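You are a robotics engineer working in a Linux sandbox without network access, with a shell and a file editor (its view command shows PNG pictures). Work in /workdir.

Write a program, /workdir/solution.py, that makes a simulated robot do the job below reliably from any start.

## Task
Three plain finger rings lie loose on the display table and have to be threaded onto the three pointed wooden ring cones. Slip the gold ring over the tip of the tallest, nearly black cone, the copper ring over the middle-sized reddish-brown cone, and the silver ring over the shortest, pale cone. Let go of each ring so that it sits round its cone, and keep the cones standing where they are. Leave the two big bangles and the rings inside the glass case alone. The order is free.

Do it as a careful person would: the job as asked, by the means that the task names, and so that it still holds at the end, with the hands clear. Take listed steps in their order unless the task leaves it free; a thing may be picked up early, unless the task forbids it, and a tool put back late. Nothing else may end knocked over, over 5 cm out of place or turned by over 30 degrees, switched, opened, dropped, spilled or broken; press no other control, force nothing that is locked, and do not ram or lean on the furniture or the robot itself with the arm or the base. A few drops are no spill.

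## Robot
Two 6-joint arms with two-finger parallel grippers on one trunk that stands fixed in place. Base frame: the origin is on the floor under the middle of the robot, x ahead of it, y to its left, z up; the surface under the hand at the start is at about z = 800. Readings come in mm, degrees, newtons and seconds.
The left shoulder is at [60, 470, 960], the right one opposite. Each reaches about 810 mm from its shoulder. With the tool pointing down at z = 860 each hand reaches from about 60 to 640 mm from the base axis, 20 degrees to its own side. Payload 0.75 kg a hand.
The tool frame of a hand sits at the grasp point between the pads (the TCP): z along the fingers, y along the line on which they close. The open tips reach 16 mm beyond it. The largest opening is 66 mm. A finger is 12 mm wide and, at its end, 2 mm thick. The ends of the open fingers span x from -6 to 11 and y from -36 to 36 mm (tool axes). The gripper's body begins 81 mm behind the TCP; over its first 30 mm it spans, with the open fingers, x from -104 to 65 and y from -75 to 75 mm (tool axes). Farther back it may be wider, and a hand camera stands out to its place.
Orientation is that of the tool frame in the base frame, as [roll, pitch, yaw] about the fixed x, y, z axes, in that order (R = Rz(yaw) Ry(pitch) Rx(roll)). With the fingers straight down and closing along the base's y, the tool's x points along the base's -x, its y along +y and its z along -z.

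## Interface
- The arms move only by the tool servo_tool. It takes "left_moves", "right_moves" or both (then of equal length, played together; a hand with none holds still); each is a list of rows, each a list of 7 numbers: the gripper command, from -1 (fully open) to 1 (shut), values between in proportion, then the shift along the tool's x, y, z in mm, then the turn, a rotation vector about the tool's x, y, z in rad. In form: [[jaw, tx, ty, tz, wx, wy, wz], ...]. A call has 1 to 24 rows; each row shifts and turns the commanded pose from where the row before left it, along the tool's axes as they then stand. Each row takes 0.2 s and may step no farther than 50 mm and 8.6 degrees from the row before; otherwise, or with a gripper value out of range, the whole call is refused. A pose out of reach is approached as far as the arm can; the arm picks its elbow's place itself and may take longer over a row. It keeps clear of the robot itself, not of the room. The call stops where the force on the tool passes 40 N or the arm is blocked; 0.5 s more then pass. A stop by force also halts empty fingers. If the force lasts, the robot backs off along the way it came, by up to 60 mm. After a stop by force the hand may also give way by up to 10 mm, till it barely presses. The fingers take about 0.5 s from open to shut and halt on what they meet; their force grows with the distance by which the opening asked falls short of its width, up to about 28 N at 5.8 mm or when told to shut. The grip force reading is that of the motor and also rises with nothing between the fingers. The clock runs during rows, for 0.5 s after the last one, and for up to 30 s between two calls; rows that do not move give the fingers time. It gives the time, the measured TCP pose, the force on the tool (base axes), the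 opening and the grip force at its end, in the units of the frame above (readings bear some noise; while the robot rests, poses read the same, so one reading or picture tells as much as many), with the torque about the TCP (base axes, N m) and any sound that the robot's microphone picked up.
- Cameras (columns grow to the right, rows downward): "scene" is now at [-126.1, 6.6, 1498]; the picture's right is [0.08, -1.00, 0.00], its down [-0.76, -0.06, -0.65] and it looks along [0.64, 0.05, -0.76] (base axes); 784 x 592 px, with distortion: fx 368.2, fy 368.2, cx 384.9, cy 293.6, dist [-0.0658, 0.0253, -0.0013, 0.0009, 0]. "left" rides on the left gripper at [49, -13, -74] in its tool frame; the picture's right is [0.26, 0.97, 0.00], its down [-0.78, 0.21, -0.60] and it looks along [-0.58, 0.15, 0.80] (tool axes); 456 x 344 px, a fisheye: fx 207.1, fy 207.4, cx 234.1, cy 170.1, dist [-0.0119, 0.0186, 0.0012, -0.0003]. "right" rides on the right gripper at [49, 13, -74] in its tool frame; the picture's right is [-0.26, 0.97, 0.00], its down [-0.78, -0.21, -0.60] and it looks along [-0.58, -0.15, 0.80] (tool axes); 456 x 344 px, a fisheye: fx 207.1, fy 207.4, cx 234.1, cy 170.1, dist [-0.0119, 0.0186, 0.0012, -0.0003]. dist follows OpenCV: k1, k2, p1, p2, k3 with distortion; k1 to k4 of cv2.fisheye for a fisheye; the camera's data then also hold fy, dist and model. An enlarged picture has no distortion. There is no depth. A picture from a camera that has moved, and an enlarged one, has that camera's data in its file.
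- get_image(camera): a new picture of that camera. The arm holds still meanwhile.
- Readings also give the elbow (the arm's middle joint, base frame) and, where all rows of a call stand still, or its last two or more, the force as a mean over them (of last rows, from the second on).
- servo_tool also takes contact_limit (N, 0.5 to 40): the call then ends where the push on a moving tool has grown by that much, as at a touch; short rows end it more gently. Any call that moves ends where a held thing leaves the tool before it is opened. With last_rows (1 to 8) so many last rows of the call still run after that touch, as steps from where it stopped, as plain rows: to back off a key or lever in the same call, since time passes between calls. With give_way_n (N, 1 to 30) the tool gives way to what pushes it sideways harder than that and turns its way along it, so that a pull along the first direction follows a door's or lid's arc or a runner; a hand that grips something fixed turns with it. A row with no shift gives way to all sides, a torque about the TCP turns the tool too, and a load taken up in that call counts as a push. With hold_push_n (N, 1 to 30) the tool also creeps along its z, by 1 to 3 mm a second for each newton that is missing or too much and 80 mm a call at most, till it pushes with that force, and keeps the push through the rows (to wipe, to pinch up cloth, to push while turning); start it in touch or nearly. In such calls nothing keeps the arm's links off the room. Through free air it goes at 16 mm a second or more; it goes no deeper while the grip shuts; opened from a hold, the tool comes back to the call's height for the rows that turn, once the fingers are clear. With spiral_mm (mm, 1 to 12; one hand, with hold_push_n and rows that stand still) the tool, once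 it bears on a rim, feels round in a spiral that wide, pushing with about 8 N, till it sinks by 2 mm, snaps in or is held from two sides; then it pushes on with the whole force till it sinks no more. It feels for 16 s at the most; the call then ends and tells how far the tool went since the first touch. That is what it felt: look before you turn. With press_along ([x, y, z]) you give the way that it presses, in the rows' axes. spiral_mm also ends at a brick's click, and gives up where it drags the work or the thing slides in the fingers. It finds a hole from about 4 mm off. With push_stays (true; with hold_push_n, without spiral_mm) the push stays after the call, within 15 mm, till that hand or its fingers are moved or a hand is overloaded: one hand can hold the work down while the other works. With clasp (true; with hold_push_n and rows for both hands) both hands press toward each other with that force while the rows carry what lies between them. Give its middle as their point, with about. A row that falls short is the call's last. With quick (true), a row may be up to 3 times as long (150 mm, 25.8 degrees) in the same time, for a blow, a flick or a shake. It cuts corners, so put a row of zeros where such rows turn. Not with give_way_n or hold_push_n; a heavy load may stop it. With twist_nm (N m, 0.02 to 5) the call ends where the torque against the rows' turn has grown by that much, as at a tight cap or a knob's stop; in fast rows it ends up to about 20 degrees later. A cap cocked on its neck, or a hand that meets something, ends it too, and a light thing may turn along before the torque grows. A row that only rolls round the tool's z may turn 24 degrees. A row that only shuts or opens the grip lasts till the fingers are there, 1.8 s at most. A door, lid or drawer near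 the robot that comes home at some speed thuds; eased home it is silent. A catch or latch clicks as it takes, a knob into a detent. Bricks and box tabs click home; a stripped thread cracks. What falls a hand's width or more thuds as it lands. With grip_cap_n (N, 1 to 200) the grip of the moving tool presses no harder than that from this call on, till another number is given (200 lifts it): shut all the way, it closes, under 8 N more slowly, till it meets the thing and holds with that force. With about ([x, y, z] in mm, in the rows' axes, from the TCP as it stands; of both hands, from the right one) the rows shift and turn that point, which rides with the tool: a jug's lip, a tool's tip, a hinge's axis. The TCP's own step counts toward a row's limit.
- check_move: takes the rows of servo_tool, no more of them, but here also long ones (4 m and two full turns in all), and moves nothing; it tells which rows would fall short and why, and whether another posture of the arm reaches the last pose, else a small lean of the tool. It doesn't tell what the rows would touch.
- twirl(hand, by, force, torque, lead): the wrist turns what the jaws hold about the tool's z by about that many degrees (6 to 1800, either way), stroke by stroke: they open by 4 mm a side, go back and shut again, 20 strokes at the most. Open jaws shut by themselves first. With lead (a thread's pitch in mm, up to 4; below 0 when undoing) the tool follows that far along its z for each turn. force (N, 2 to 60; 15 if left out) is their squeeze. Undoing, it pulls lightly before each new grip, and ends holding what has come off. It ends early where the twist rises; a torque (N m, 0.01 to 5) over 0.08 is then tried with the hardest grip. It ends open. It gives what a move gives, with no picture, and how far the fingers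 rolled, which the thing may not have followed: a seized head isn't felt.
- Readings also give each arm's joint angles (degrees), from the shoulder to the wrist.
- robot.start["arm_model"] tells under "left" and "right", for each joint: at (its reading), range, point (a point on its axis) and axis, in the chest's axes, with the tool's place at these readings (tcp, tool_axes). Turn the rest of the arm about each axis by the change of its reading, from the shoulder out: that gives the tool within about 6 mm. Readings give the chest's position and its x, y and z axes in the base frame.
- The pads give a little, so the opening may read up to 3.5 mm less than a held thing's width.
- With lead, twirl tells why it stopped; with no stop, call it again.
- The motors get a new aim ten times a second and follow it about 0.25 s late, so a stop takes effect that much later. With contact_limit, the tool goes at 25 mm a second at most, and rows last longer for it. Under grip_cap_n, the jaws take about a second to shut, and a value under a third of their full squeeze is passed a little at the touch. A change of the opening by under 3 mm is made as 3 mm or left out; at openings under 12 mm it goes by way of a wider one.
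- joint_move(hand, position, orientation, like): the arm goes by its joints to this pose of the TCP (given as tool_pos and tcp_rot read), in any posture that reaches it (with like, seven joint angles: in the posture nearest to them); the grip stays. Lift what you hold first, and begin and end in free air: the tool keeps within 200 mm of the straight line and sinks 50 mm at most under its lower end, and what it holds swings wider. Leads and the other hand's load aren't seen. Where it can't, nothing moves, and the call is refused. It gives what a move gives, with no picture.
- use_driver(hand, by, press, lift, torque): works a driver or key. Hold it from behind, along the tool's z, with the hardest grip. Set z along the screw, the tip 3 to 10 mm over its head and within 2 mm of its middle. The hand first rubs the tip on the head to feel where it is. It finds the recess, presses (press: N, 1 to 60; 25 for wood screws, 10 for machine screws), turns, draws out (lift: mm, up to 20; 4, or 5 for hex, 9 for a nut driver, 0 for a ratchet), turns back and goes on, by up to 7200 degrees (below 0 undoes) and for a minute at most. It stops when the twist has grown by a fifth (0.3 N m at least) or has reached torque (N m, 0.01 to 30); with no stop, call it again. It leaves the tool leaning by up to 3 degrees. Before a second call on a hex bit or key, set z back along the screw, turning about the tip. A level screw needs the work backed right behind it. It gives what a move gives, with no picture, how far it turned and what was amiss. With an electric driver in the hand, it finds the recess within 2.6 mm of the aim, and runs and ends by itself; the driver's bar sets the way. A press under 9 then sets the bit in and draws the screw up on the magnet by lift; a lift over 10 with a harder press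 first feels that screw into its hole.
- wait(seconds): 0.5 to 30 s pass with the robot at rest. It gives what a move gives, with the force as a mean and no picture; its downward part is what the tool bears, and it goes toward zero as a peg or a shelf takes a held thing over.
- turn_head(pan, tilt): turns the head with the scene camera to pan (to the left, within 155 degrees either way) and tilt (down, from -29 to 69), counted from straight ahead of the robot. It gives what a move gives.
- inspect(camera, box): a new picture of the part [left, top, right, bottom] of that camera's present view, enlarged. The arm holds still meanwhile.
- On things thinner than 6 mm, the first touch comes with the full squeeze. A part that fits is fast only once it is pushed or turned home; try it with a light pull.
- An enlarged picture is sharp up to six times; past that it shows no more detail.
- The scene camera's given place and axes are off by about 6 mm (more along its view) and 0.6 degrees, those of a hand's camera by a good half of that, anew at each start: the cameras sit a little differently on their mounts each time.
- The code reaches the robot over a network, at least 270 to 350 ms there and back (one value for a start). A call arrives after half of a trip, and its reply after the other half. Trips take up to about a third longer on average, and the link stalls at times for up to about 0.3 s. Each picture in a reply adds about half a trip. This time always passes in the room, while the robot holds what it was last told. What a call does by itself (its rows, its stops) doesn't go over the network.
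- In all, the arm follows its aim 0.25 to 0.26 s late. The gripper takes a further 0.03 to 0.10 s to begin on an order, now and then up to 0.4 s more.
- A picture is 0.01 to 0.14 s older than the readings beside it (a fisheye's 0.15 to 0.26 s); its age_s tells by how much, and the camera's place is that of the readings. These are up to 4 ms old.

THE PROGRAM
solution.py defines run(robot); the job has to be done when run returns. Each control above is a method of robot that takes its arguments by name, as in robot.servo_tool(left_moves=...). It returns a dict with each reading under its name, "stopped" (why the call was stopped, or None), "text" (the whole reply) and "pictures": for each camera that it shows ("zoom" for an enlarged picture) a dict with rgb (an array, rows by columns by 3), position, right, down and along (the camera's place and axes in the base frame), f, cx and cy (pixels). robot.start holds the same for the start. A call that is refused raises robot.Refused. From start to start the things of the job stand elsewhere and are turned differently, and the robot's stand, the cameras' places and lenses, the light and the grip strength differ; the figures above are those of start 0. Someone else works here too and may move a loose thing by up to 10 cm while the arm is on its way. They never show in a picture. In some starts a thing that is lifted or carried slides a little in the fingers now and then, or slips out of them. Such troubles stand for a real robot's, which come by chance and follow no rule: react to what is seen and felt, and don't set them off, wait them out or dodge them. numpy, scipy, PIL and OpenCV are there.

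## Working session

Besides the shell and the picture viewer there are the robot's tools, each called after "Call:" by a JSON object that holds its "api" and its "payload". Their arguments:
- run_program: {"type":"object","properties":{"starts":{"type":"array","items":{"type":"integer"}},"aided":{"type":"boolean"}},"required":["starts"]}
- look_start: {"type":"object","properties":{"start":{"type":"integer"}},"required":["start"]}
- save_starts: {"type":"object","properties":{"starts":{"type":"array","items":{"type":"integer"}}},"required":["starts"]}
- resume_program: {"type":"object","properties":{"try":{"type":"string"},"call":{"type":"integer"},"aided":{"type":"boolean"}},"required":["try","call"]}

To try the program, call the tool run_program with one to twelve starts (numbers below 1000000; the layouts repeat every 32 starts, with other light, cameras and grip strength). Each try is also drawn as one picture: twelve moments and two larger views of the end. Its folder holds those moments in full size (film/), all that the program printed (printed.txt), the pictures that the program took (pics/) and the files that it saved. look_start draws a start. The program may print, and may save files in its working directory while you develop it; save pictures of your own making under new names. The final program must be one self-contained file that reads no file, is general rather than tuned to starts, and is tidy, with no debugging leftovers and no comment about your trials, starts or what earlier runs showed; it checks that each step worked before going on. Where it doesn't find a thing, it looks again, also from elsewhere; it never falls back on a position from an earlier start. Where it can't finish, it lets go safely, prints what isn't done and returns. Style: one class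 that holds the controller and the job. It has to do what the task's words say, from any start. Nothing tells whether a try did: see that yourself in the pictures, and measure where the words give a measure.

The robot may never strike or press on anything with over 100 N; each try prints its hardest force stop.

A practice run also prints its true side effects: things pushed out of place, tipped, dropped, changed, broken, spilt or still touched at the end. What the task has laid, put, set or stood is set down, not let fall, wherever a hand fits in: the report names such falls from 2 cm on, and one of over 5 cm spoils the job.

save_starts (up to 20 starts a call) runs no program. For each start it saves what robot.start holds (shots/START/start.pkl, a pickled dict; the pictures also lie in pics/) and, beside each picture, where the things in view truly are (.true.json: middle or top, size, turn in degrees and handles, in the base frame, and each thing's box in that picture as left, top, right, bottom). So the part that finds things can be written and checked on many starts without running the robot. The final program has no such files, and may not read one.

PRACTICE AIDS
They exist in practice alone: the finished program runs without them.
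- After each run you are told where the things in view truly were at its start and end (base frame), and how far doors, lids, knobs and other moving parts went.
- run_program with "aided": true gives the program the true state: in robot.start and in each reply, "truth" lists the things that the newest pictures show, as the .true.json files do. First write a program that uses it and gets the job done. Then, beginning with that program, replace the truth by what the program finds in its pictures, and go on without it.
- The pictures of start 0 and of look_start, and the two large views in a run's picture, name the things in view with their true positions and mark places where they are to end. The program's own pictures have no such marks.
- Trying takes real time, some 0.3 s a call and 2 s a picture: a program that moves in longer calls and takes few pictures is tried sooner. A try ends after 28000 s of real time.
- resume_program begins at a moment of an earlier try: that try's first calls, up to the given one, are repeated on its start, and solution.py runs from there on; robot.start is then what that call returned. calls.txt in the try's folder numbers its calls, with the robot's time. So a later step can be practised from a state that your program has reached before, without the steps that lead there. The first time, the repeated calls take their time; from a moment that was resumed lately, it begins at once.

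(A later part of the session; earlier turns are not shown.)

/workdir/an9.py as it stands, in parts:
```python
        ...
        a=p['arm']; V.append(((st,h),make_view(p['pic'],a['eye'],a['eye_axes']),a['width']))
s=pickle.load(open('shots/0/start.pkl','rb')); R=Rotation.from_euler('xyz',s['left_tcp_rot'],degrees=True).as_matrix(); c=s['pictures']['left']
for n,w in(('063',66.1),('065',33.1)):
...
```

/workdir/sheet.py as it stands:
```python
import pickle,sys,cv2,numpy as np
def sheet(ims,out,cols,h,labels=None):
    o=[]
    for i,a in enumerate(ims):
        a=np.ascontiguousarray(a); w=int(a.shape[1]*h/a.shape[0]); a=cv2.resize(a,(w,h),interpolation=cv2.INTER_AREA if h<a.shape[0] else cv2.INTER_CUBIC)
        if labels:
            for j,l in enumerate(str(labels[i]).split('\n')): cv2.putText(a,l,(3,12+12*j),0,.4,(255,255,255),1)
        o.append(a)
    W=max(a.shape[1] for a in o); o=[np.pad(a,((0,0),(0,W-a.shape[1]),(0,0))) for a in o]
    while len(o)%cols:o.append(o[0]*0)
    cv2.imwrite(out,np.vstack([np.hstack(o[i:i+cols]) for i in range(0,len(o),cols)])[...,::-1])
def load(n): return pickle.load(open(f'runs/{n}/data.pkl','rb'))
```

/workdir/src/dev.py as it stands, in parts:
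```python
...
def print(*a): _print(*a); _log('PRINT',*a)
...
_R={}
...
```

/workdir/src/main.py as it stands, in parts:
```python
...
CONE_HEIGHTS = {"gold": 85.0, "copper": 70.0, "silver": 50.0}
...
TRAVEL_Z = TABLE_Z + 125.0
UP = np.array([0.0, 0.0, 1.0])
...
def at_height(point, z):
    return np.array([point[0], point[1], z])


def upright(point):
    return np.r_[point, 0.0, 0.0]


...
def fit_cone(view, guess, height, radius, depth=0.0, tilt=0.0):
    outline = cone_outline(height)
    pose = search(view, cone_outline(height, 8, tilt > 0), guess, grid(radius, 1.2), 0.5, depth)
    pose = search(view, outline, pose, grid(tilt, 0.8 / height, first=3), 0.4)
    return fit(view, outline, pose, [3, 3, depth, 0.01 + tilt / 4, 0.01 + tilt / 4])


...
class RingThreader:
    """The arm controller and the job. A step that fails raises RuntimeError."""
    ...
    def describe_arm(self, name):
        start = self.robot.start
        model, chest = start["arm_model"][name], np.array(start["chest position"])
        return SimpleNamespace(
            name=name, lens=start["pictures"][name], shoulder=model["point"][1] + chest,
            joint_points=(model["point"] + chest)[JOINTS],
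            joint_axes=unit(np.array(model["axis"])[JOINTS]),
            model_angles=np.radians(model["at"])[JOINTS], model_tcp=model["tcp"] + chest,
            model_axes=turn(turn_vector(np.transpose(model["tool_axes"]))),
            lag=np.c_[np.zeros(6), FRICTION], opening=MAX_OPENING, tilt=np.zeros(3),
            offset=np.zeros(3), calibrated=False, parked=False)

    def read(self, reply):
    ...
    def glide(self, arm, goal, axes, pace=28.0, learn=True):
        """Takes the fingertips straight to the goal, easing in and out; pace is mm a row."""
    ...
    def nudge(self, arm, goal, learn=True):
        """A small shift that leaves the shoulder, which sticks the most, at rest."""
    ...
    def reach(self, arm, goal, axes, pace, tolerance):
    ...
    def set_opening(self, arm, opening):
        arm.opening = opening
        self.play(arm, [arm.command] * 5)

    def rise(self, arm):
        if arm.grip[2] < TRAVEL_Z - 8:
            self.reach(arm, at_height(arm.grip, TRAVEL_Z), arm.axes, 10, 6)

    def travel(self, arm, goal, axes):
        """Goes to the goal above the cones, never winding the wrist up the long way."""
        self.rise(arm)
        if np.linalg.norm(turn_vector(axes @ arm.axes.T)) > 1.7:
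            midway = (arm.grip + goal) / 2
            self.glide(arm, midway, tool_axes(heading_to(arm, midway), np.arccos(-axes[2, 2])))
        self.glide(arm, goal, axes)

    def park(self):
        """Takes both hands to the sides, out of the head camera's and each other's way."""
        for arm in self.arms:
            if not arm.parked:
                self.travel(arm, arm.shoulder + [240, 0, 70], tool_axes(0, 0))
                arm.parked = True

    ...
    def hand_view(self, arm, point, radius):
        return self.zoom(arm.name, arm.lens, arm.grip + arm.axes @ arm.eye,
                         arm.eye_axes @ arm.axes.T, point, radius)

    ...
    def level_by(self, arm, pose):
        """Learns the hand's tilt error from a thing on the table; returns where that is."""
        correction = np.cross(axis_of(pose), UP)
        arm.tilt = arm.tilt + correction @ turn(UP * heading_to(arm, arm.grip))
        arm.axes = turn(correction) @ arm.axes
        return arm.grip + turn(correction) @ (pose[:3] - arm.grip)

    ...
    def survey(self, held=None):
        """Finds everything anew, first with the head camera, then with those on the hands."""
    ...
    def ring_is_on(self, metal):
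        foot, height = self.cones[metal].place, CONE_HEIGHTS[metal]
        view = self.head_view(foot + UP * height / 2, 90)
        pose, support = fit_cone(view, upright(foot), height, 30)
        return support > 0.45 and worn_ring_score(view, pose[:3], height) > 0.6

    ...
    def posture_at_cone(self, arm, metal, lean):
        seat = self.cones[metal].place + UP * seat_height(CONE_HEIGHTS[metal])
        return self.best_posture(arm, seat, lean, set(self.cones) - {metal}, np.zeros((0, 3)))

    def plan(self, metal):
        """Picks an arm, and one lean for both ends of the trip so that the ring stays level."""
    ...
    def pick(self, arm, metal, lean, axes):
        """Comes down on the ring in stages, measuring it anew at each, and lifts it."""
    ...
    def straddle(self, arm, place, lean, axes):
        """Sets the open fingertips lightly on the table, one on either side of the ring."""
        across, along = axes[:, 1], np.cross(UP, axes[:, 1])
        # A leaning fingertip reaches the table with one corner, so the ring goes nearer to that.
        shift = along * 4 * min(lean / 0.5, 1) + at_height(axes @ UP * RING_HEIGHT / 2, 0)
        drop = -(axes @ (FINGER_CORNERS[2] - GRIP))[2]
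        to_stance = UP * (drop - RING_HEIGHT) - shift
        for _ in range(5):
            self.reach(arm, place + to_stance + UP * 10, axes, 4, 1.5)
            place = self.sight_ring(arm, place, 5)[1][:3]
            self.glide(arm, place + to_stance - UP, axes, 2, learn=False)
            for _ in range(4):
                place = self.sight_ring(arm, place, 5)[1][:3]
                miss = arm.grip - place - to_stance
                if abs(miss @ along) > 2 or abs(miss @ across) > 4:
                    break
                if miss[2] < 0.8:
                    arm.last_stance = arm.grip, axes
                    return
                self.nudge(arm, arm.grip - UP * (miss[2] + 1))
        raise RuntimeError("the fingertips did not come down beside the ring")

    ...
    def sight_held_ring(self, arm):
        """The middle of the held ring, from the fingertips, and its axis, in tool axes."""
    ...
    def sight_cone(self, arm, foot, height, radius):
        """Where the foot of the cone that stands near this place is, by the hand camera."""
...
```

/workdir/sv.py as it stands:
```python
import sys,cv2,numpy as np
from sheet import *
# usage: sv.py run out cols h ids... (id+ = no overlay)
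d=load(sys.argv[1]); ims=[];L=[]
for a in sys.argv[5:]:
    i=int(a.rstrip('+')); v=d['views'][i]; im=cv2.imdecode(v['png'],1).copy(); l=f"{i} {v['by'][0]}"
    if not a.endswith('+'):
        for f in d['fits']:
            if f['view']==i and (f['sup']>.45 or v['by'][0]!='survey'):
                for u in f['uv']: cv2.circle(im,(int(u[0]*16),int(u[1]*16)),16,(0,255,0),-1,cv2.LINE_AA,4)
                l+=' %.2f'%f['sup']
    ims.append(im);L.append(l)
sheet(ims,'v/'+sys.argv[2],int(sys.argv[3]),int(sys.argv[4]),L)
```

View /workdir/v/a.png

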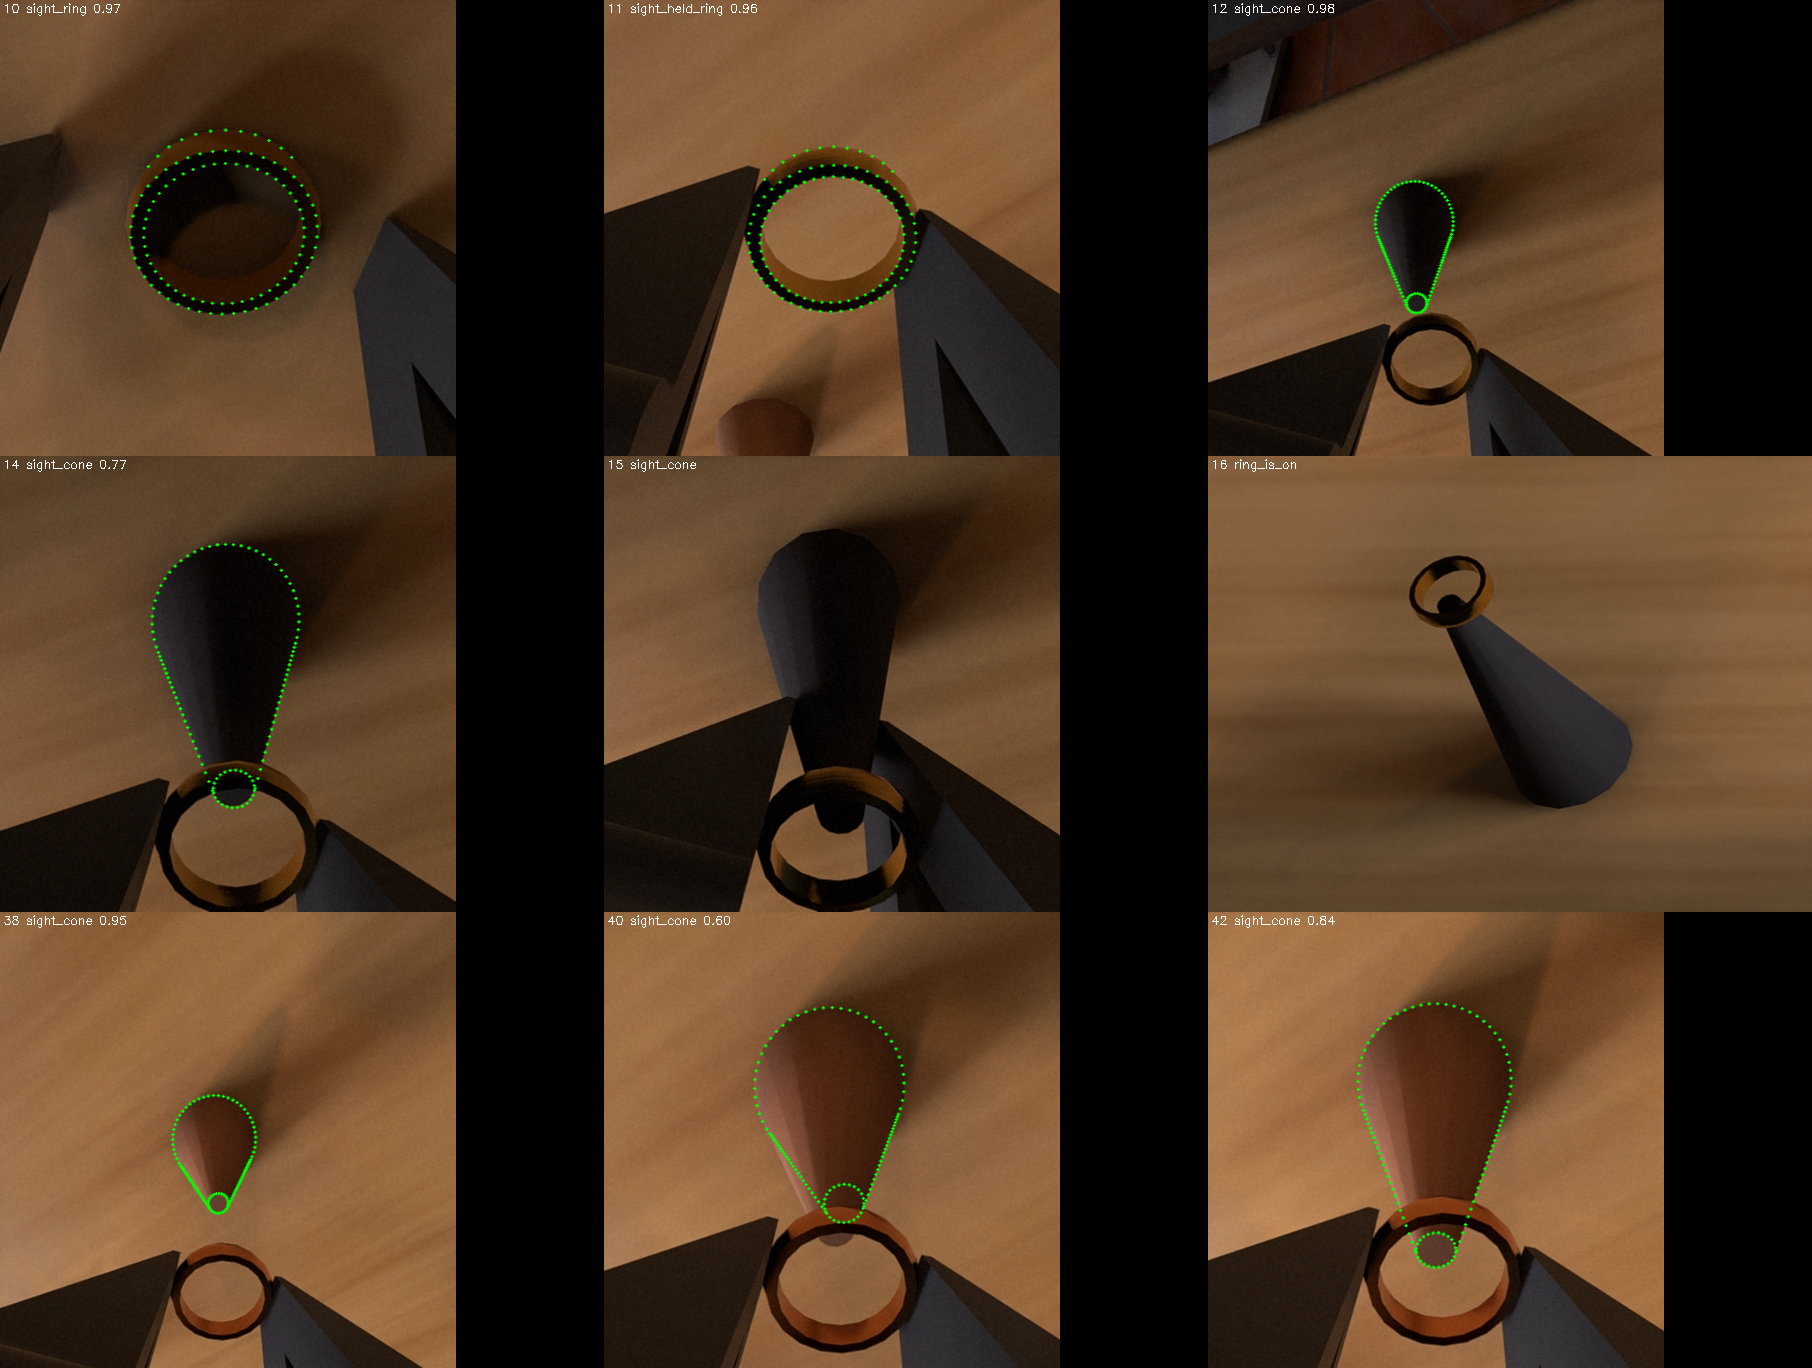

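```bash
cd /workdir && python sv.py 009_start0 a.png 3 400 11+ 14 14+ 18+ 19 20+; cat shots/0/pics/000_scene.true.json | head -c 2500; ls runs/009_start0 runs/009_start0/film
```

```text
{"time_s": 0.0, "things": [{"name": "plain ring", "centre": [277.0, 258.0, 802.0], "size": [21.0, 20.0, 5.0], "yaw": 36.0, "tilt": 0, "foot_top_z": [800.0, 805.0], "box": [282, 347, 291, 356]}, {"name": "ring cone", "centre": [253.0, 373.0, 842.0], "size": [34.0, 34.0, 85.0], "yaw": 170.0, "tilt": 0, "foot_top_z": [800.0, 885.0], "box": [218, 335, 241, 364]}, {"name": "plain ring", "centre": [374.0, 73.0, 802.0], "size": [21.0, 20.0, 5.0], "yaw": -41.0, "tilt": 0, "foot_top_z": [800.0, 805.0], "box": [370, 317, 379, 325]}, {"name": "ring cone", "centre": [395.0, 165.0, 835.0], "size": [34.0, 34.0, 70.0], "yaw": 64.0, "tilt": 0, "foot_top_z": [800.0, 870.0], "box": [330, 293, 344, 318]}, {"name": "plain ring", "centre": [354.0, -44.0, 802.0], "size": [21.0, 20.0, 5.0], "yaw": 49.0, "tilt": 0, "foot_top_z": [800.0, 805.0], "box": [420, 327, 429, 335]}, {"name": "ring cone", "centre": [448.0, 36.0, 825.0], "size": [34.0, 34.0, 50.0], "yaw": 47.0, "tilt": 0, "foot_top_z": [800.0, 850.0], "box": [385, 284, 399, 304]}, {"name": "jewellery tray", "centre": [522.0, -160.0, 808.0], "size": [200.0, 110.0, 16.0], "yaw": -90.0, "tilt": 0, "foot_top_z": [800.0, 816.0], "box": [431, 259, 513, 298]}, {"name": "copper bangle", "centre": [520.0, 270.0, 806.0], "size": [70.0, 70.0, 12.0], "yaw": -90.0, "tilt": 0, "foot_top_z": [800.0, 812.0], "box": [291, 260, 318, 282]}, {"name": "silver bangle", "centre": [520.0, 370.0, 806.0], "size": [70.0, 70.0, 12.0], "yaw": -90.0, "tilt": 0, "foot_top_z": [800.0, 812.0], "box": [254, 258, 281, 279]}, {"name": "ring box lid", "centre": [525.0, 490.0, 829.0], "size":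 [76.0, 76.0, 14.0], "yaw": -96.0, "tilt": 0, "foot_top_z": [822.0, 836.0], "box": [202, 245, 242, 272]}, {"name": "round palm bag", "centre": [714.0, 31.0, 819.0], "size": [180.0, 180.0, 35.0], "yaw": -90.0, "tilt": 0, "foot_top_z": [801.0, 837.0], "box": [369, 207, 393, 245]}, {"name": "ring box", "centre": [525.0, 490.0, 816.0], "size": [64.0, 64.0, 32.0], "yaw": -96.0, "tilt": 0, "foot_top_z": [800.0, 832.0], "box": [208, 256, 241, 276]}, {"name": "ring box lid", "centre": [525.0, 580.0, 829.0], "size": [76.0, 76.0, 14.0], "yaw": -82.0, "tilt": 0, "foot_top_z": [822.0, 836.0], "box": [171, 245, 208, 269]}]}runs/009_start0:
calls.txt
data.pkl
film
film.png
log.txt
pics
printed.txt
solution.py

runs/009_start0/film:
00_0s.png
01_9s.png
02_13s.png
03_24s.png
04_29s.png
05_36s.png
06_44s.png
07_49s.png
08_57s.png
09_64s.png
10_70s.png
11_74s.png
```

View /workdir/v/a.png

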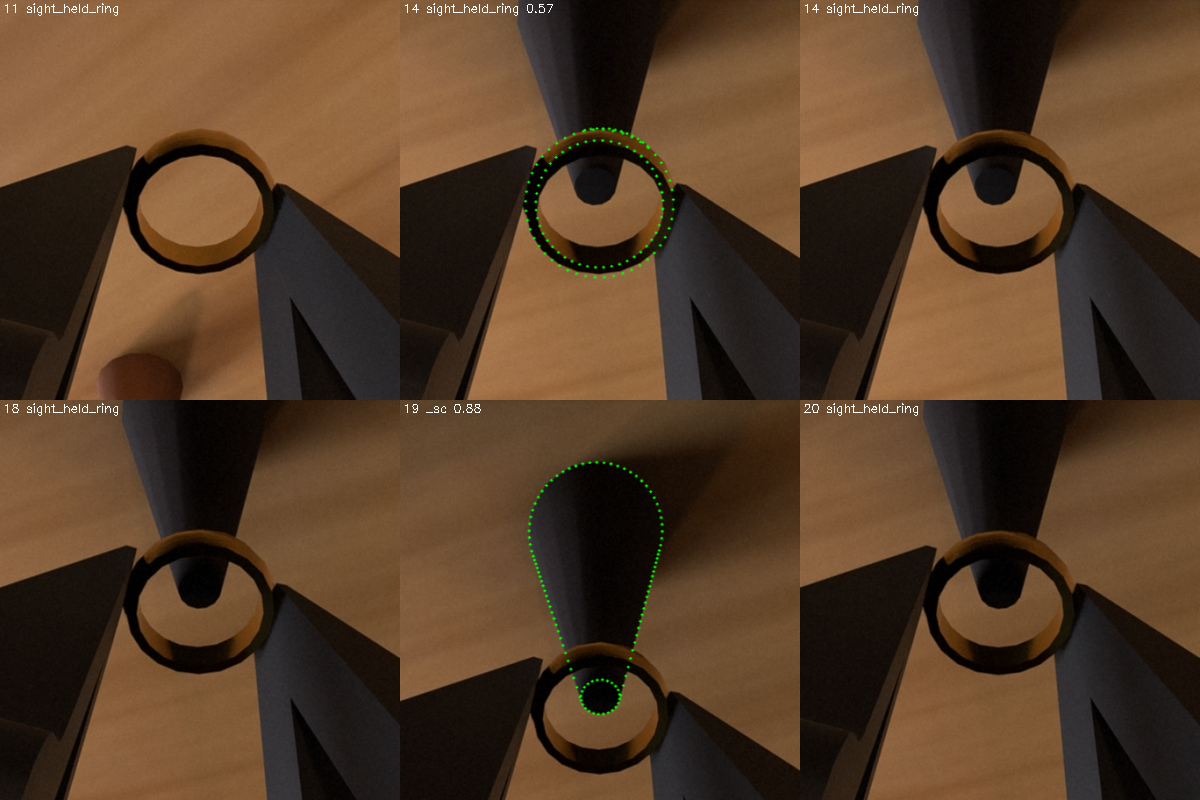

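```bash
cd /workdir && cat > src/exp1.py <<'E'

def _sc(self, arm, foot, height, radius, tilt=0.0):
    view = self.hand_view(arm, foot + UP * height * 0.6, radius + 32)
    pose, support = fit_cone(view, upright(foot), height, radius, min(radius, 14), tilt)
    return self.level_by(arm, pose)
RingThreader.sight_cone=_sc
def _thread(self, arm, metal, lean):
    height, foot = CONE_HEIGHTS[metal], self.cones[metal].place + arm.offset
    axes = self.posture_at_cone(arm, metal, lean)[1]
    middle, axis = self.sight_held_ring(arm)
    self.travel(arm, at_height(foot, TRAVEL_Z), axes)
    foot = self.sight_cone(arm, foot, height, 35, .25)
    self.reach(arm, foot + UP * (height + 8) - axes @ middle, axes, 6, 1.0)
    for z in (6,5,4,4,4,4,4):
        foot = self.sight_cone(arm, foot, height, 4)
        g=foot + UP * (height + z) - axes @ middle
        if z==4 and np.linalg.norm((g-arm.grip)*[1,1,.4])<.7: break
        self.nudge(arm, g)
    self.hand_view(arm, arm.grip, 26)
    self.set_opening(arm, 28)
    self.hand_view(arm, arm.grip-UP*15, 40)
    self.rise(arm)
RingThreader.thread=_thread
_rio=RingThreader.ring_is_on
RingThreader.ring_is_on=lambda s,m:_rio(s,m) or True
E
cat src/main.py src/exp1.py src/dev.py > solution.py
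```

```text
(no output)
```

Call:
{"api": "run_program", "payload": {"starts": [0]}}

```text
start 0: the program ran to its end; ended at 379 s after 201 calls; force stops 0; side effects: wide ring tipped; wide ring was dropped, not set down; picture: runs/010_start0/film.png
truly, at the start (base frame, mm): plain ring middle [277.0, 258.0, 802.0], turned 36.0 degrees; ring cone middle [253.0, 373.0, 842.0], turned 170.0 degrees; plain ring middle [374.0, 73.0, 802.0], turned -41.0 degrees; ring cone middle [395.0, 165.0, 835.0], turned 64.0 degrees; plain ring middle [354.0, -44.0, 802.0], turned 49.0 degrees; ring cone middle [448.0, 36.0, 825.0], turned 47.0 degrees; jewellery tray middle [522.0, -160.0, 808.0], turned -90.0 degrees; copper bangle middle [520.0, 270.0, 806.0], turned -90.0 degrees; silver bangle middle [520.0, 370.0, 806.0], turned -90.0 degrees; ring box lid middle [525.0, 490.0, 829.0], turned -96.0 degrees; round palm bag middle [714.0, 31.0, 819.0], turned -90.0 degrees; ring box middle [525.0, 490.0, 816.0], turned -96.0 degrees; ring box lid middle [525.0, 580.0, 829.0], turned -82.0 degrees
truly, at the end (base frame, mm): plain ring middle [253.0, 373.0, 887.0], turned 54.0 degrees; ring cone middle [253.0, 373.0, 842.0], turned 169.0 degrees; plain ring middle [394.0, 165.0, 872.0], turned -31.0 degrees; ring cone middle [395.0, 165.0, 835.0], turned 64.0 degrees; plain ring middle [395.0, 48.0, 802.0], turned 56.0 degrees; ring cone middle [448.0, 36.0, 825.0], turned 47.0 degrees; ring box lid middle [525.0, 490.0, 829.0], turned -96.0 degrees; sponge middle [520.0, -400.0, 816.0]; ring box middle [525.0, 490.0, 816.0], turned -96.0 degrees; earring card middle [520.0, -530.0, 803.0], turned -96.0 degrees; ring box lid middle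 [525.0, 580.0, 829.0], turned -82.0 degrees; silver bangle middle [520.0, 370.0, 806.0], turned -90.0 degrees; ring box middle [525.0, 580.0, 816.0], turned -82.0 degrees; card wallet middle [520.0, -660.0, 804.0], turned -83.0 degrees; copper bangle middle [520.0, 270.0, 806.0], turned -90.0 degrees
The gold ring sits on its cone.
The copper ring sits on its cone.
The silver ring: the fingertips did not come down beside the ring.
The silver ring sits on its cone.
```

```bash
cd /workdir && grep -v "survey" runs/010_start0/log.txt | cut -c1-150 > /tmp/l.txt; grep -n "PRINT\|PLAN\|opening" /tmp/l.txt; awk '/PLAN silver/{c++} c==1' /tmp/l.txt | head -48; tail -32 /tmp/l.txt; python - <<'E'
from sheet import *
d=load('010_start0'); print([(i,v['by'][0]) for i,v in enumerate(d['views']) if v['by'][0] in('_thread','ring_is_on')])
E
```

```text
11:PLAN gold left lean 0 twist 0 clutter 0
30:  opening 0 20.0 12.6 [278.3 261.5 803.2]
53:  opening 28 27.8 0.0 [249.3 369.  888.9]
58:PRINT The gold ring sits on its cone.
59:PLAN copper left lean 0 twist 0 clutter 0
82:  opening 0 20.0 13.5 [379.5  76.  803.4]
101:  opening 28 27.8 0.0 [392.7 163.3 876.3]
106:PRINT The copper ring sits on its cone.
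107:PLAN silver left lean 20 twist 0 clutter 0
203:PRINT The silver ring: the fingertips did not come down beside the ring.
213:PLAN silver left lean 20 twist 0 clutter 0
255:  opening 0 19.4 13.1 [355.8 -43.2 806.3]
273:  opening 28 28.4 0.1 [449.   37.8 859.4]
278:PRINT The silver ring sits on its cone.
PLAN silver left lean 20 twist 0 clutter 0
  160.7 glide travel l [352.7 -43.3 925. ] err [ 0.8  0.4 -6.4] F [-13.  20.  -3.] w 36.0
   fit 35 sight_ring fit_ring [350.9 -43.2 804.8] [0. 0.] 0.98
   ring-grip [ 37.9  -2.8 107.3]
  165.0 glide reach l [350.9 -43.2 864.8] err [ 2.1 -0.6  2.3] F [ 4. -3.  6.] w 36.0
   fit 36 sight_ring fit_ring [353.4 -41.9 805.1] [-0.  0.] 0.86
   ring-grip [22.9  0.9 57.7]
  168.8 glide reach l [353.4 -41.9 827.1] err [ 0.3  0.9 -0.5] F [-1. -1.  5.] w 36.0
   fit 37 sight_ring fit_ring [355.3 -41.1 805.9] [1.1 0.3] 0.99
   ring-grip [ 6.2  1.3 19.7]
   level [4.6 1.4 0. ] [355.7 -41.  806. ] rel [  2.   -0.  -20.6]
    ring_tint 37 [-0.08, -0.31]
  172.1 glide reach l [356.7 -42.7 815. ] err [-0.2 -0.1 -0.9] F [-13.  18.   2.] w 36.0
   fit 38 sight_ring fit_ring [355.9 -41.2 806.2] [ 0.  -0.2] 0.99
   ring-grip [4.3 0.2 6.8]
  176.3 glide straddle l [356.8 -42.9 804.2] err [ 1.3 -0.7  3.2] F [ 2. -4.  5.] w 36.0
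   fit 39 sight_ring fit_ring [356.  -41.2 806.1] [-0.1 -0.3] 0.97
   ring-grip [ 3.4 -0.7  0.1]
  178.7 nudge straddle l [358.1 -43.6 804.1] err [1.  0.1 2.1] F [  7. -12.   7.] w 35.7
   fit 40 sight_ring fit_ring [356.  -41.4 806.4] [-0.1 -0.3] 0.96
   ring-grip [ 3.  -1.6 -1.4]
  181.3 nudge straddle l [359.1 -43.5 804.4] err [ 0.1 -0.   1.8] F [  6. -11.   9.] w 35.7
   fit 41 sight_ring fit_ring [356.1 -41.5 806.3] [ 0.  -0.3] 0.95
   ring-grip [ 3.  -1.7 -1.2]
  183.8 nudge straddle l [359.2 -43.5 804.3] err [0.2 0.2 2. ] F [  6. -12.   8.] w 35.4
   fit 42 sight_ring fit_ring [356.2 -41.3 806.4] [-0.1 -0.3] 0.96
   ring-grip [ 3.  -1.8 -1.3]
  186.3 nudge straddle l [359.4 -43.3 804.4] err [ 0.3 -0.   2. ] F [  6. -11.   8.] w 35.4
  189.0 glide reach l [357.2 -43.  815.4] err [ 0.7  3.5 -4.5] F [-4.  8. -4.] w 36.0
  191.5 glide reach l [357.2 -43.  815.4] err [ 0.1  1.  -2.2] F [-5.  8. -4.] w 36.0
  193.3 nudge reach l [357.2 -43.  815.4] err [ 0.5  0.5 -0.5] F [-8. 14. -2.] w 36.0
   fit 43 sight_ring fit_ring [355.8 -41.5 806.3] [ 0.1 -0.2] 0.99
   ring-grip [ 4.6 -1.1  7.5]
  197.6 glide straddle l [356.7 -43.2 804.3] err [ 0.7 -0.2  2.1] F [-1. -0.  6.] w 36.0
   fit 44 sight_ring fit_ring [356.  -41.2 806.4] [-0.  -0.4] 0.94
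   ring-grip [ 2.4 -0.1 -1. ]
  200.2 nudge straddle l [357.4 -43.4 804.4] err [ 0.4 -0.3  1.9] F [ 4. -8.  7.] w 35.7
   fit 45 sight_ring fit_ring [356.2 -41.3 806.3] [-0.1 -0.3] 0.95
   ring-grip [ 2.7 -0.2 -1. ]
  202.6 nudge straddle l [357.8 -43.7 804.3] err [0.6 0.  2. ] F [  7. -10.   8.] w 35.7
   fit 46 sight_ring fit_ring [356.4 -40.9 806.5] [ 0.  -0.3] 0.94
   ring-grip [ 3.1 -0.4 -1.3]
  205.2 nudge straddle l [358.4 -43.7 804.5] err [ 0.4 -0.2  1.9] F [  6. -10.   9.] w 35.7
   fit 47 sight_ring fit_ring [356.5 -41.  806.4] [-0.  -0.3] 0.97
   ring-grip [ 3.4 -0.5 -1.4]
  207.7 nudge straddle l [358.8 -43.8 804.4] err [ 0.4 -0.6  1.7] F [  6. -10.   8.] w 35.7
  210.3 glide reach l [357.5 -42.6 815.4] err [ 0.1  0.  -1.9] F [-5.  8. -5.] w 36.0
  212.2 nudge reach l [357.5 -42.6 815.4] err [ 1.  -1.   0.5] F [-4.  7. -1.] w 36.0
   ring-grip [ 1.2  0.2 -0.6]
  330.9 nudge straddle l [356.4 -42.3 804.3] err [ 0.3 -0.2  1.8] F [  8. -11.   9.] w 35.7
   fit 78 sight_ring fit_ring [356.2 -41.2 806.1] [ 0.  -0.3] 0.96
   ring-grip [ 1.2  0.2 -0.5]
  333.5 nudge straddle l [356.7 -42.4 804.1] err [0.2 0.2 1.9] F [ 8. -9. 11.] w 35.7
   fit 79 sight_ring fit_ring [356.3 -41.  806.3] [ 0.1 -0.3] 0.96
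   ring-grip [ 1.2  0.1 -0.7]
  opening 0 19.4 13.1 [355.8 -43.2 806.3]
  342.7 glide reach l [355.8 -43.2 925. ] err [  0.1   0.1 -15.9] F [ 1. -2. -9.] w 19.4
  345.8 glide reach l [355.8 -43.2 925. ] err [-2.5  0.1 -5.4] F [ 11. -21.  -1.] w 19.4
   fit 80 sight_held_ring fit_ring [352.7 -41.5 919.8] [ 0.6 -0.3] 0.98
   HELD [2.4 0.3 1.6] [ 0.6 -0.3]
  349.9 glide travel l [449.9  38.8 925. ] err [ 0.4 -0.7  5.7] F [-12.  11.  -2.] w 19.4
   fit 81 _sc fit_cone [446.9  37.2 801.5] [0.4 0.1] 0.87
   level [4.9 1.1 0. ] [447.8  37.4 801.5] rel [  -2.5   -0.7 -129.3]
  356.1 glide reach l [448.8  36.  861.8] err [-0.3 -1.   3.7] F [ 1. -1.  5.] w 19.4
  358.0 nudge reach l [448.8  36.  861.8] err [-0.1 -0.7  0.5] F [ 8. -9.  2.] w 19.4
   fit 82 _sc fit_cone [448.8  38.9 802.9] [-0.6  0.1] 0.63
   level [4.6 1.7 0. ] [448.2  39.1 802.9] rel [ -0.5   3.8 -59.5]
  360.5 nudge _thread l [449.1  37.7 861.2] err [-2.5  1.  -2.6] F [ 4. -4. -1.] w 19.4
   fit 83 _sc fit_cone [448.2  39.2 802.7] [-0.3  0.2] 0.78
   level [4.5 2.  0. ] [448.   39.3 802.7] rel [  1.3   0.7 -55.9]
  362.9 nudge _thread l [448.9  37.9 860. ] err [ 0.   0.  -0.7] F [-2.  1. -3.] w 19.4
   fit 84 _sc fit_cone [448.   39.5 802.9] [-0.1  0.1] 0.79
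   level [4.5 2.1 0. ] [447.9  39.6 802.9] rel [ -1.    1.7 -56.4]
  opening 28 28.4 0.1 [449.   37.8 859.4]
  370.5 glide reach l [449.   37.8 925. ] err [-0.5 -0.3 -2.1] F [ 0.  1. -9.] w 28.4
  378.5 glide travel l [ 300.   470.1 1030.1] err [-2.6 -3.2  3.1] F [ 3. -1. -8.] w 28.4
   fit 87 ring_is_on fit_cone [450.6  36.7 800. ] [-0.4  0.2] 0.87
    worn_ring_score 87 0.08
PRINT The silver ring sits on its cone.
cpu 14.242736174
[(18, '_thread'), (19, '_thread'), (20, 'ring_is_on'), (32, '_thread'), (33, '_thread'), (34, 'ring_is_on'), (85, '_thread'), (86, '_thread'), (87, 'ring_is_on')]
```

```bash
cd /workdir && python sv.py 010_start0 a.png 3 380 18+ 19+ 20+ 32+ 33+ 34+ 85+ 86+ 87+
```

```text
(no output)
```

View /workdir/v/a.png

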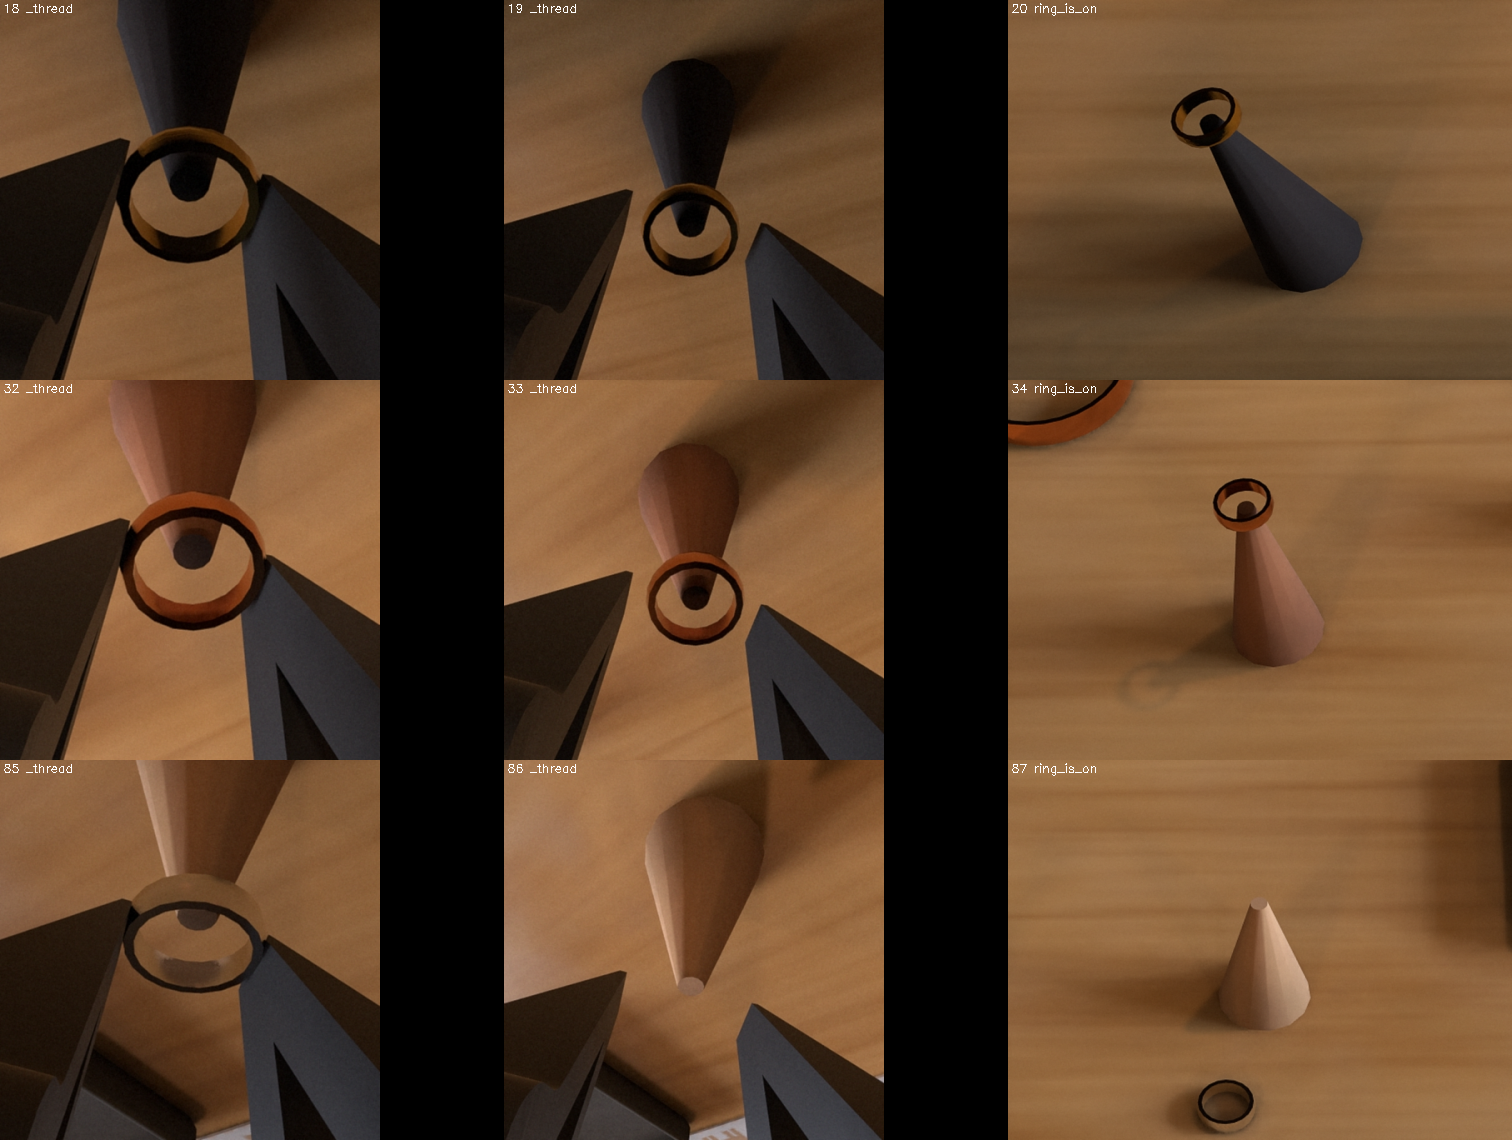

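```bash
cd /workdir && tail -4 runs/010_start0/calls.txt | cut -c1-200; python - <<'E'
import pickle,numpy as np
s=pickle.load(open('shots/0/start.pkl','rb')); m=s['arm_model']
m={k:{a:np.array(b).tolist() for a,b in m[k].items()} for k in('left','right')}
open('src/exp2.py','w').write('''
_MODEL=%r
_init=RingThreader.__init__
def _i2(s,robot):
    st=dict(robot.wait(seconds=.5)); st['arm_model']=_MODEL
    st['pictures']={c:robot.get_image(camera=c)['pictures'][c] for c in('scene','left','right')}
    class P:
        start=st
        def __getattr__(p,n): return getattr(robot,n)
    _init(s,P())
RingThreader.__init__=_i2
def _run(self):
    global GRIP_FORCE
    self.done={'gold','copper'}; arm=self.arms[0]; arm.tilt=np.radians([4,1.4,0]); self.arms[1].parked=True
    self.survey()
    arm,lean,axes=self.plan('silver'); self.pick(arm,'silver',lean,axes)
    metal='silver'
    height, foot = CONE_HEIGHTS[metal], self.cones[metal].place + arm.offset
    axes = self.posture_at_cone(arm, metal, lean)[1]
    middle, axis = self.sight_held_ring(arm)
    self.travel(arm, at_height(foot, TRAVEL_Z), axes)
    foot = self.sight_cone(arm, foot, height, 35, .25)
    self.reach(arm, foot + UP * (height + 8) - axes @ middle, axes, 6, 1.0)
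    for z in (6,4,2,0,-1,-1):
        foot = self.sight_cone(arm, foot, height, 4)
        self.nudge(arm, foot + UP * (height + z) - axes @ middle,z>3)
    self.hand_view(arm, arm.grip, 26)
    self.set_opening(arm, 36)
    self.hand_view(arm, arm.grip-UP*15, 40)
    self.rise(arm)
    metal='gold'
    height, foot = CONE_HEIGHTS[metal], self.cones[metal].place + arm.offset
    axes = self.posture_at_cone(arm, metal, 0)[1]
    self.travel(arm, at_height(foot, TRAVEL_Z), axes)
    foot = self.sight_cone(arm, foot, height, 35, .05)
    self.reach(arm, foot + UP * (height + 12), axes, 6, 1.0)
    foot = self.sight_cone(arm, foot, height, 4)
    self.reach(arm, foot + UP * (height + 3), axes, 6, 1.0)
    GRIP_FORCE=200
    self.set_opening(arm, 0)
    for z in (2,4,6,8,10,12):
        self.glide(arm, foot + UP * (height + 3 - z), axes, 2, False)
        self.hand_view(arm, arm.grip, 30)
        if _R['r']['left_wrist_force'][2]>31: break
    self.set_opening(arm, 36)
    self.park(); self.ring_is_on('silver'); self.ring_is_on('gold')
RingThreader.run=_run
'''%m)
s=open('src/main.py').read().replace("if miss[2] < 0.8:","if miss[2] < 1.4:"); open('src/main.py','w').write(s)
E
cat src/main.py src/exp1.py src/exp2.py src/dev.py > solution.py
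```

```text
198 370.5 s servo_tool
199 376.2 s servo_tool
200 378.5 s servo_tool
201 378.8 s inspect
```

Call:
{"api": "resume_program", "payload": {"try": "010_start0", "call": 200}}

```text
start 0: the program ran to its end; ended at 516 s after 78 calls; force stops 0; side effects: wide ring tipped; picture: runs/011_start0/film.png
truly, at the start (base frame, mm): plain ring middle [277.0, 258.0, 802.0], turned 36.0 degrees; ring cone middle [253.0, 373.0, 842.0], turned 170.0 degrees; plain ring middle [374.0, 73.0, 802.0], turned -41.0 degrees; ring cone middle [395.0, 165.0, 835.0], turned 64.0 degrees; plain ring middle [354.0, -44.0, 802.0], turned 49.0 degrees; ring cone middle [448.0, 36.0, 825.0], turned 47.0 degrees; jewellery tray middle [522.0, -160.0, 808.0], turned -90.0 degrees; copper bangle middle [520.0, 270.0, 806.0], turned -90.0 degrees; silver bangle middle [520.0, 370.0, 806.0], turned -90.0 degrees; ring box lid middle [525.0, 490.0, 829.0], turned -96.0 degrees; round palm bag middle [714.0, 31.0, 819.0], turned -90.0 degrees; ring box middle [525.0, 490.0, 816.0], turned -96.0 degrees; ring box lid middle [525.0, 580.0, 829.0], turned -82.0 degrees
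truly, at the end (base frame, mm): plain ring middle [253.0, 373.0, 887.0], turned 54.0 degrees; ring cone middle [253.0, 373.0, 842.0], turned 169.0 degrees; plain ring middle [394.0, 165.0, 872.0], turned -31.0 degrees; ring cone middle [395.0, 165.0, 835.0], turned 64.0 degrees; plain ring middle [449.0, 35.0, 852.0], turned 40.0 degrees; ring cone middle [448.0, 36.0, 825.0], turned 47.0 degrees; ring box lid middle [525.0, 490.0, 829.0], turned -96.0 degrees; sponge middle [520.0, -400.0, 816.0]; ring box middle [525.0, 490.0, 816.0], turned -96.0 degrees; ring box lid middle [525.0, 580.0, 829.0], turned -82.0 degrees; earring card middle [520.0, -530.0, 803.0], turned -96.0 degrees; silver bangle middle [520.0, 370.0, 806.0], turned -90.0 degrees; ring box middle [525.0, 580.0, 816.0], turned -82.0 degrees; card wallet middle [520.0, -660.0, 804.0], turned -83.0 degrees; copper bangle middle [520.0, 270.0, 806.0], turned -90.0 degrees
```

```bash
cd /workdir && grep -v "survey\|level" runs/011_start0/log.txt | cut -c1-150 | tail -42; python - <<'E' > /tmp/ids
from sheet import *
d=load('011_start0'); l=[f'{i}+' for i,v in enumerate(d['views']) if v['by'][0] in('_run','ring_is_on')]; print(*l[:3],*l[-3:])
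E
python sv.py 011_start0 a.png 3 380 $(cat /tmp/ids)
```

```text
  435.5 glide travel l [448.1  38.6 925. ] err [-0.3 -1.8  1.3] F [-18.  19.  -5.] w 19.7
   fit 12 _sc fit_cone [445.9  36.1 801.7] [0.4 0.3] 0.86
  441.5 glide reach l [448.7  34.5 861.6] err [-0.4 -1.5  2.5] F [-5.  4.  4.] w 19.7
  443.4 nudge reach l [448.7  34.5 861.6] err [ 0.7  0.5 -1.8] F [ 11. -13.   1.] w 19.7
  445.2 nudge reach l [448.7  34.5 861.6] err [ 0.3  0.9 -2. ] F [ 1. -1. -3.] w 19.7
  447.1 nudge reach l [448.7  34.5 861.6] err [0.6 0.5 0.9] F [-5.  7. -4.] w 19.7
  449.0 nudge reach l [448.7  34.5 861.6] err [ 0.6  0.1 -0.4] F [ 10. -10.   1.] w 19.7
   fit 13 _sc fit_cone [447.7  37.9 802.4] [-0.4 -0. ] 0.78
  451.4 nudge _run l [449.1  35.6 860.3] err [ 1.8  0.9 -0.4] F [ 11. -12.   1.] w 19.7
   fit 14 _sc fit_cone [447.5  37.7 802.5] [-0.1  0.1] 0.76
  453.9 nudge _run l [449.2  35.6 858.4] err [1.1 0.3 0.5] F [ 12. -12.   2.] w 19.7
   fit 15 _sc fit_cone [447.5  38.  802.6] [-0.1  0. ] 0.75
  456.3 nudge _run l [449.2  35.8 856.5] err [ 1.1 -0.7  2.2] F [11. -9.  2.] w 19.7
   fit 16 _sc fit_cone [447.3  38.  802.5] [-0.  0.] 0.75
  458.8 nudge _run l [449.1  35.7 854.4] err [ 1.  -0.3  2.6] F [ 10. -10.   2.] w 19.7
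   fit 17 _sc fit_cone [447.3  38.  802.5] [ 0.1 -0. ] 0.81
  461.2 nudge _run l [449.2  35.7 853.4] err [ 1.7 -1.2  2.5] F [ 12. -11.   5.] w 19.7
   fit 18 _sc fit_cone [447.4  37.9 802.1] [0. 0.] 0.79
  463.8 nudge _run l [449.2  35.6 853.1] err [ 1.9 -1.2  2.8] F [ 16. -17.   4.] w 19.7
  opening 36 35.7 0.0 [450.1  35.7 854.5]
  470.9 glide reach l [450.1  35.7 925. ] err [-1.1 -0.2 -3.2] F [-0.  1. -9.] w 35.7
  477.9 glide travel l [250.4 374.2 925. ] err [ 1.9 -4.2  7.3] F [11. -6.  0.] w 35.7
   fit 21 _sc fit_cone [281.  361.9 809.7] [-2.1 -2.2] 0.24
  482.2 glide reach l [276.5 357.2 906.1] err [-0.8 -0.6 -0.6] F [-10.   7.  -1.] w 35.7
  484.1 nudge reach l [276.5 357.2 906.1] err [ 0.7 -0.3  0.6] F [-3.  1. -4.] w 35.7
   fit 22 _sc fit_cone [275.9 353.9 816.6] [ 0.  -0.1] 0.06
  486.5 glide reach l [276.  353.8 904.6] err [0.7 0.5 0. ] F [-0.  1.  7.] w 35.7
  opening 0 0.0 22.0 [276.6 353.7 904.1]
  490.9 glide _run l [276.  353.8 902.6] err [ 0.8 -0.6  1.2] F [ 0. -1.  7.] w 0.0
  493.7 glide _run l [276.  353.8 900.6] err [ 1.4 -0.8  0.8] F [ 1. -2.  7.] w 0.0
  496.8 glide _run l [276.  353.8 898.6] err [ 1.5 -0.7 -0. ] F [2. 0. 6.] w 0.0
  499.6 glide _run l [276.  353.8 896.6] err [ 0.8 -1.   0.5] F [2. 1. 7.] w 0.0
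  502.7 glide _run l [276.  353.8 894.6] err [ 1.3 -0.7 -0.2] F [ 1. -1.  7.] w 0.0
  505.3 glide _run l [276.  353.8 892.6] err [ 0.5 -0.3  0.8] F [2. 0. 8.] w 0.0
  opening 36 36.0 0.0 [276.6 353.4 893.4]
  510.6 glide reach l [276.6 353.4 925. ] err [-0.3 -0.3 -1.3] F [  1.  -1. -10.] w 36.0
  514.4 glide travel l [ 300.   470.1 1030.1] err [-0.5 -2.   0.4] F [-10.  -1.  -8.] w 36.0
   fit 29 ring_is_on fit_cone [450.6  36.6 800. ] [-0.5  0.3] 0.87
    worn_ring_score 29 0.09
   fit 30 ring_is_on fit_cone [252.8 372.3 800. ] [-0.4  0. ] 0.89
    worn_ring_score 30 0.2
cpu 5.602532092000001
```

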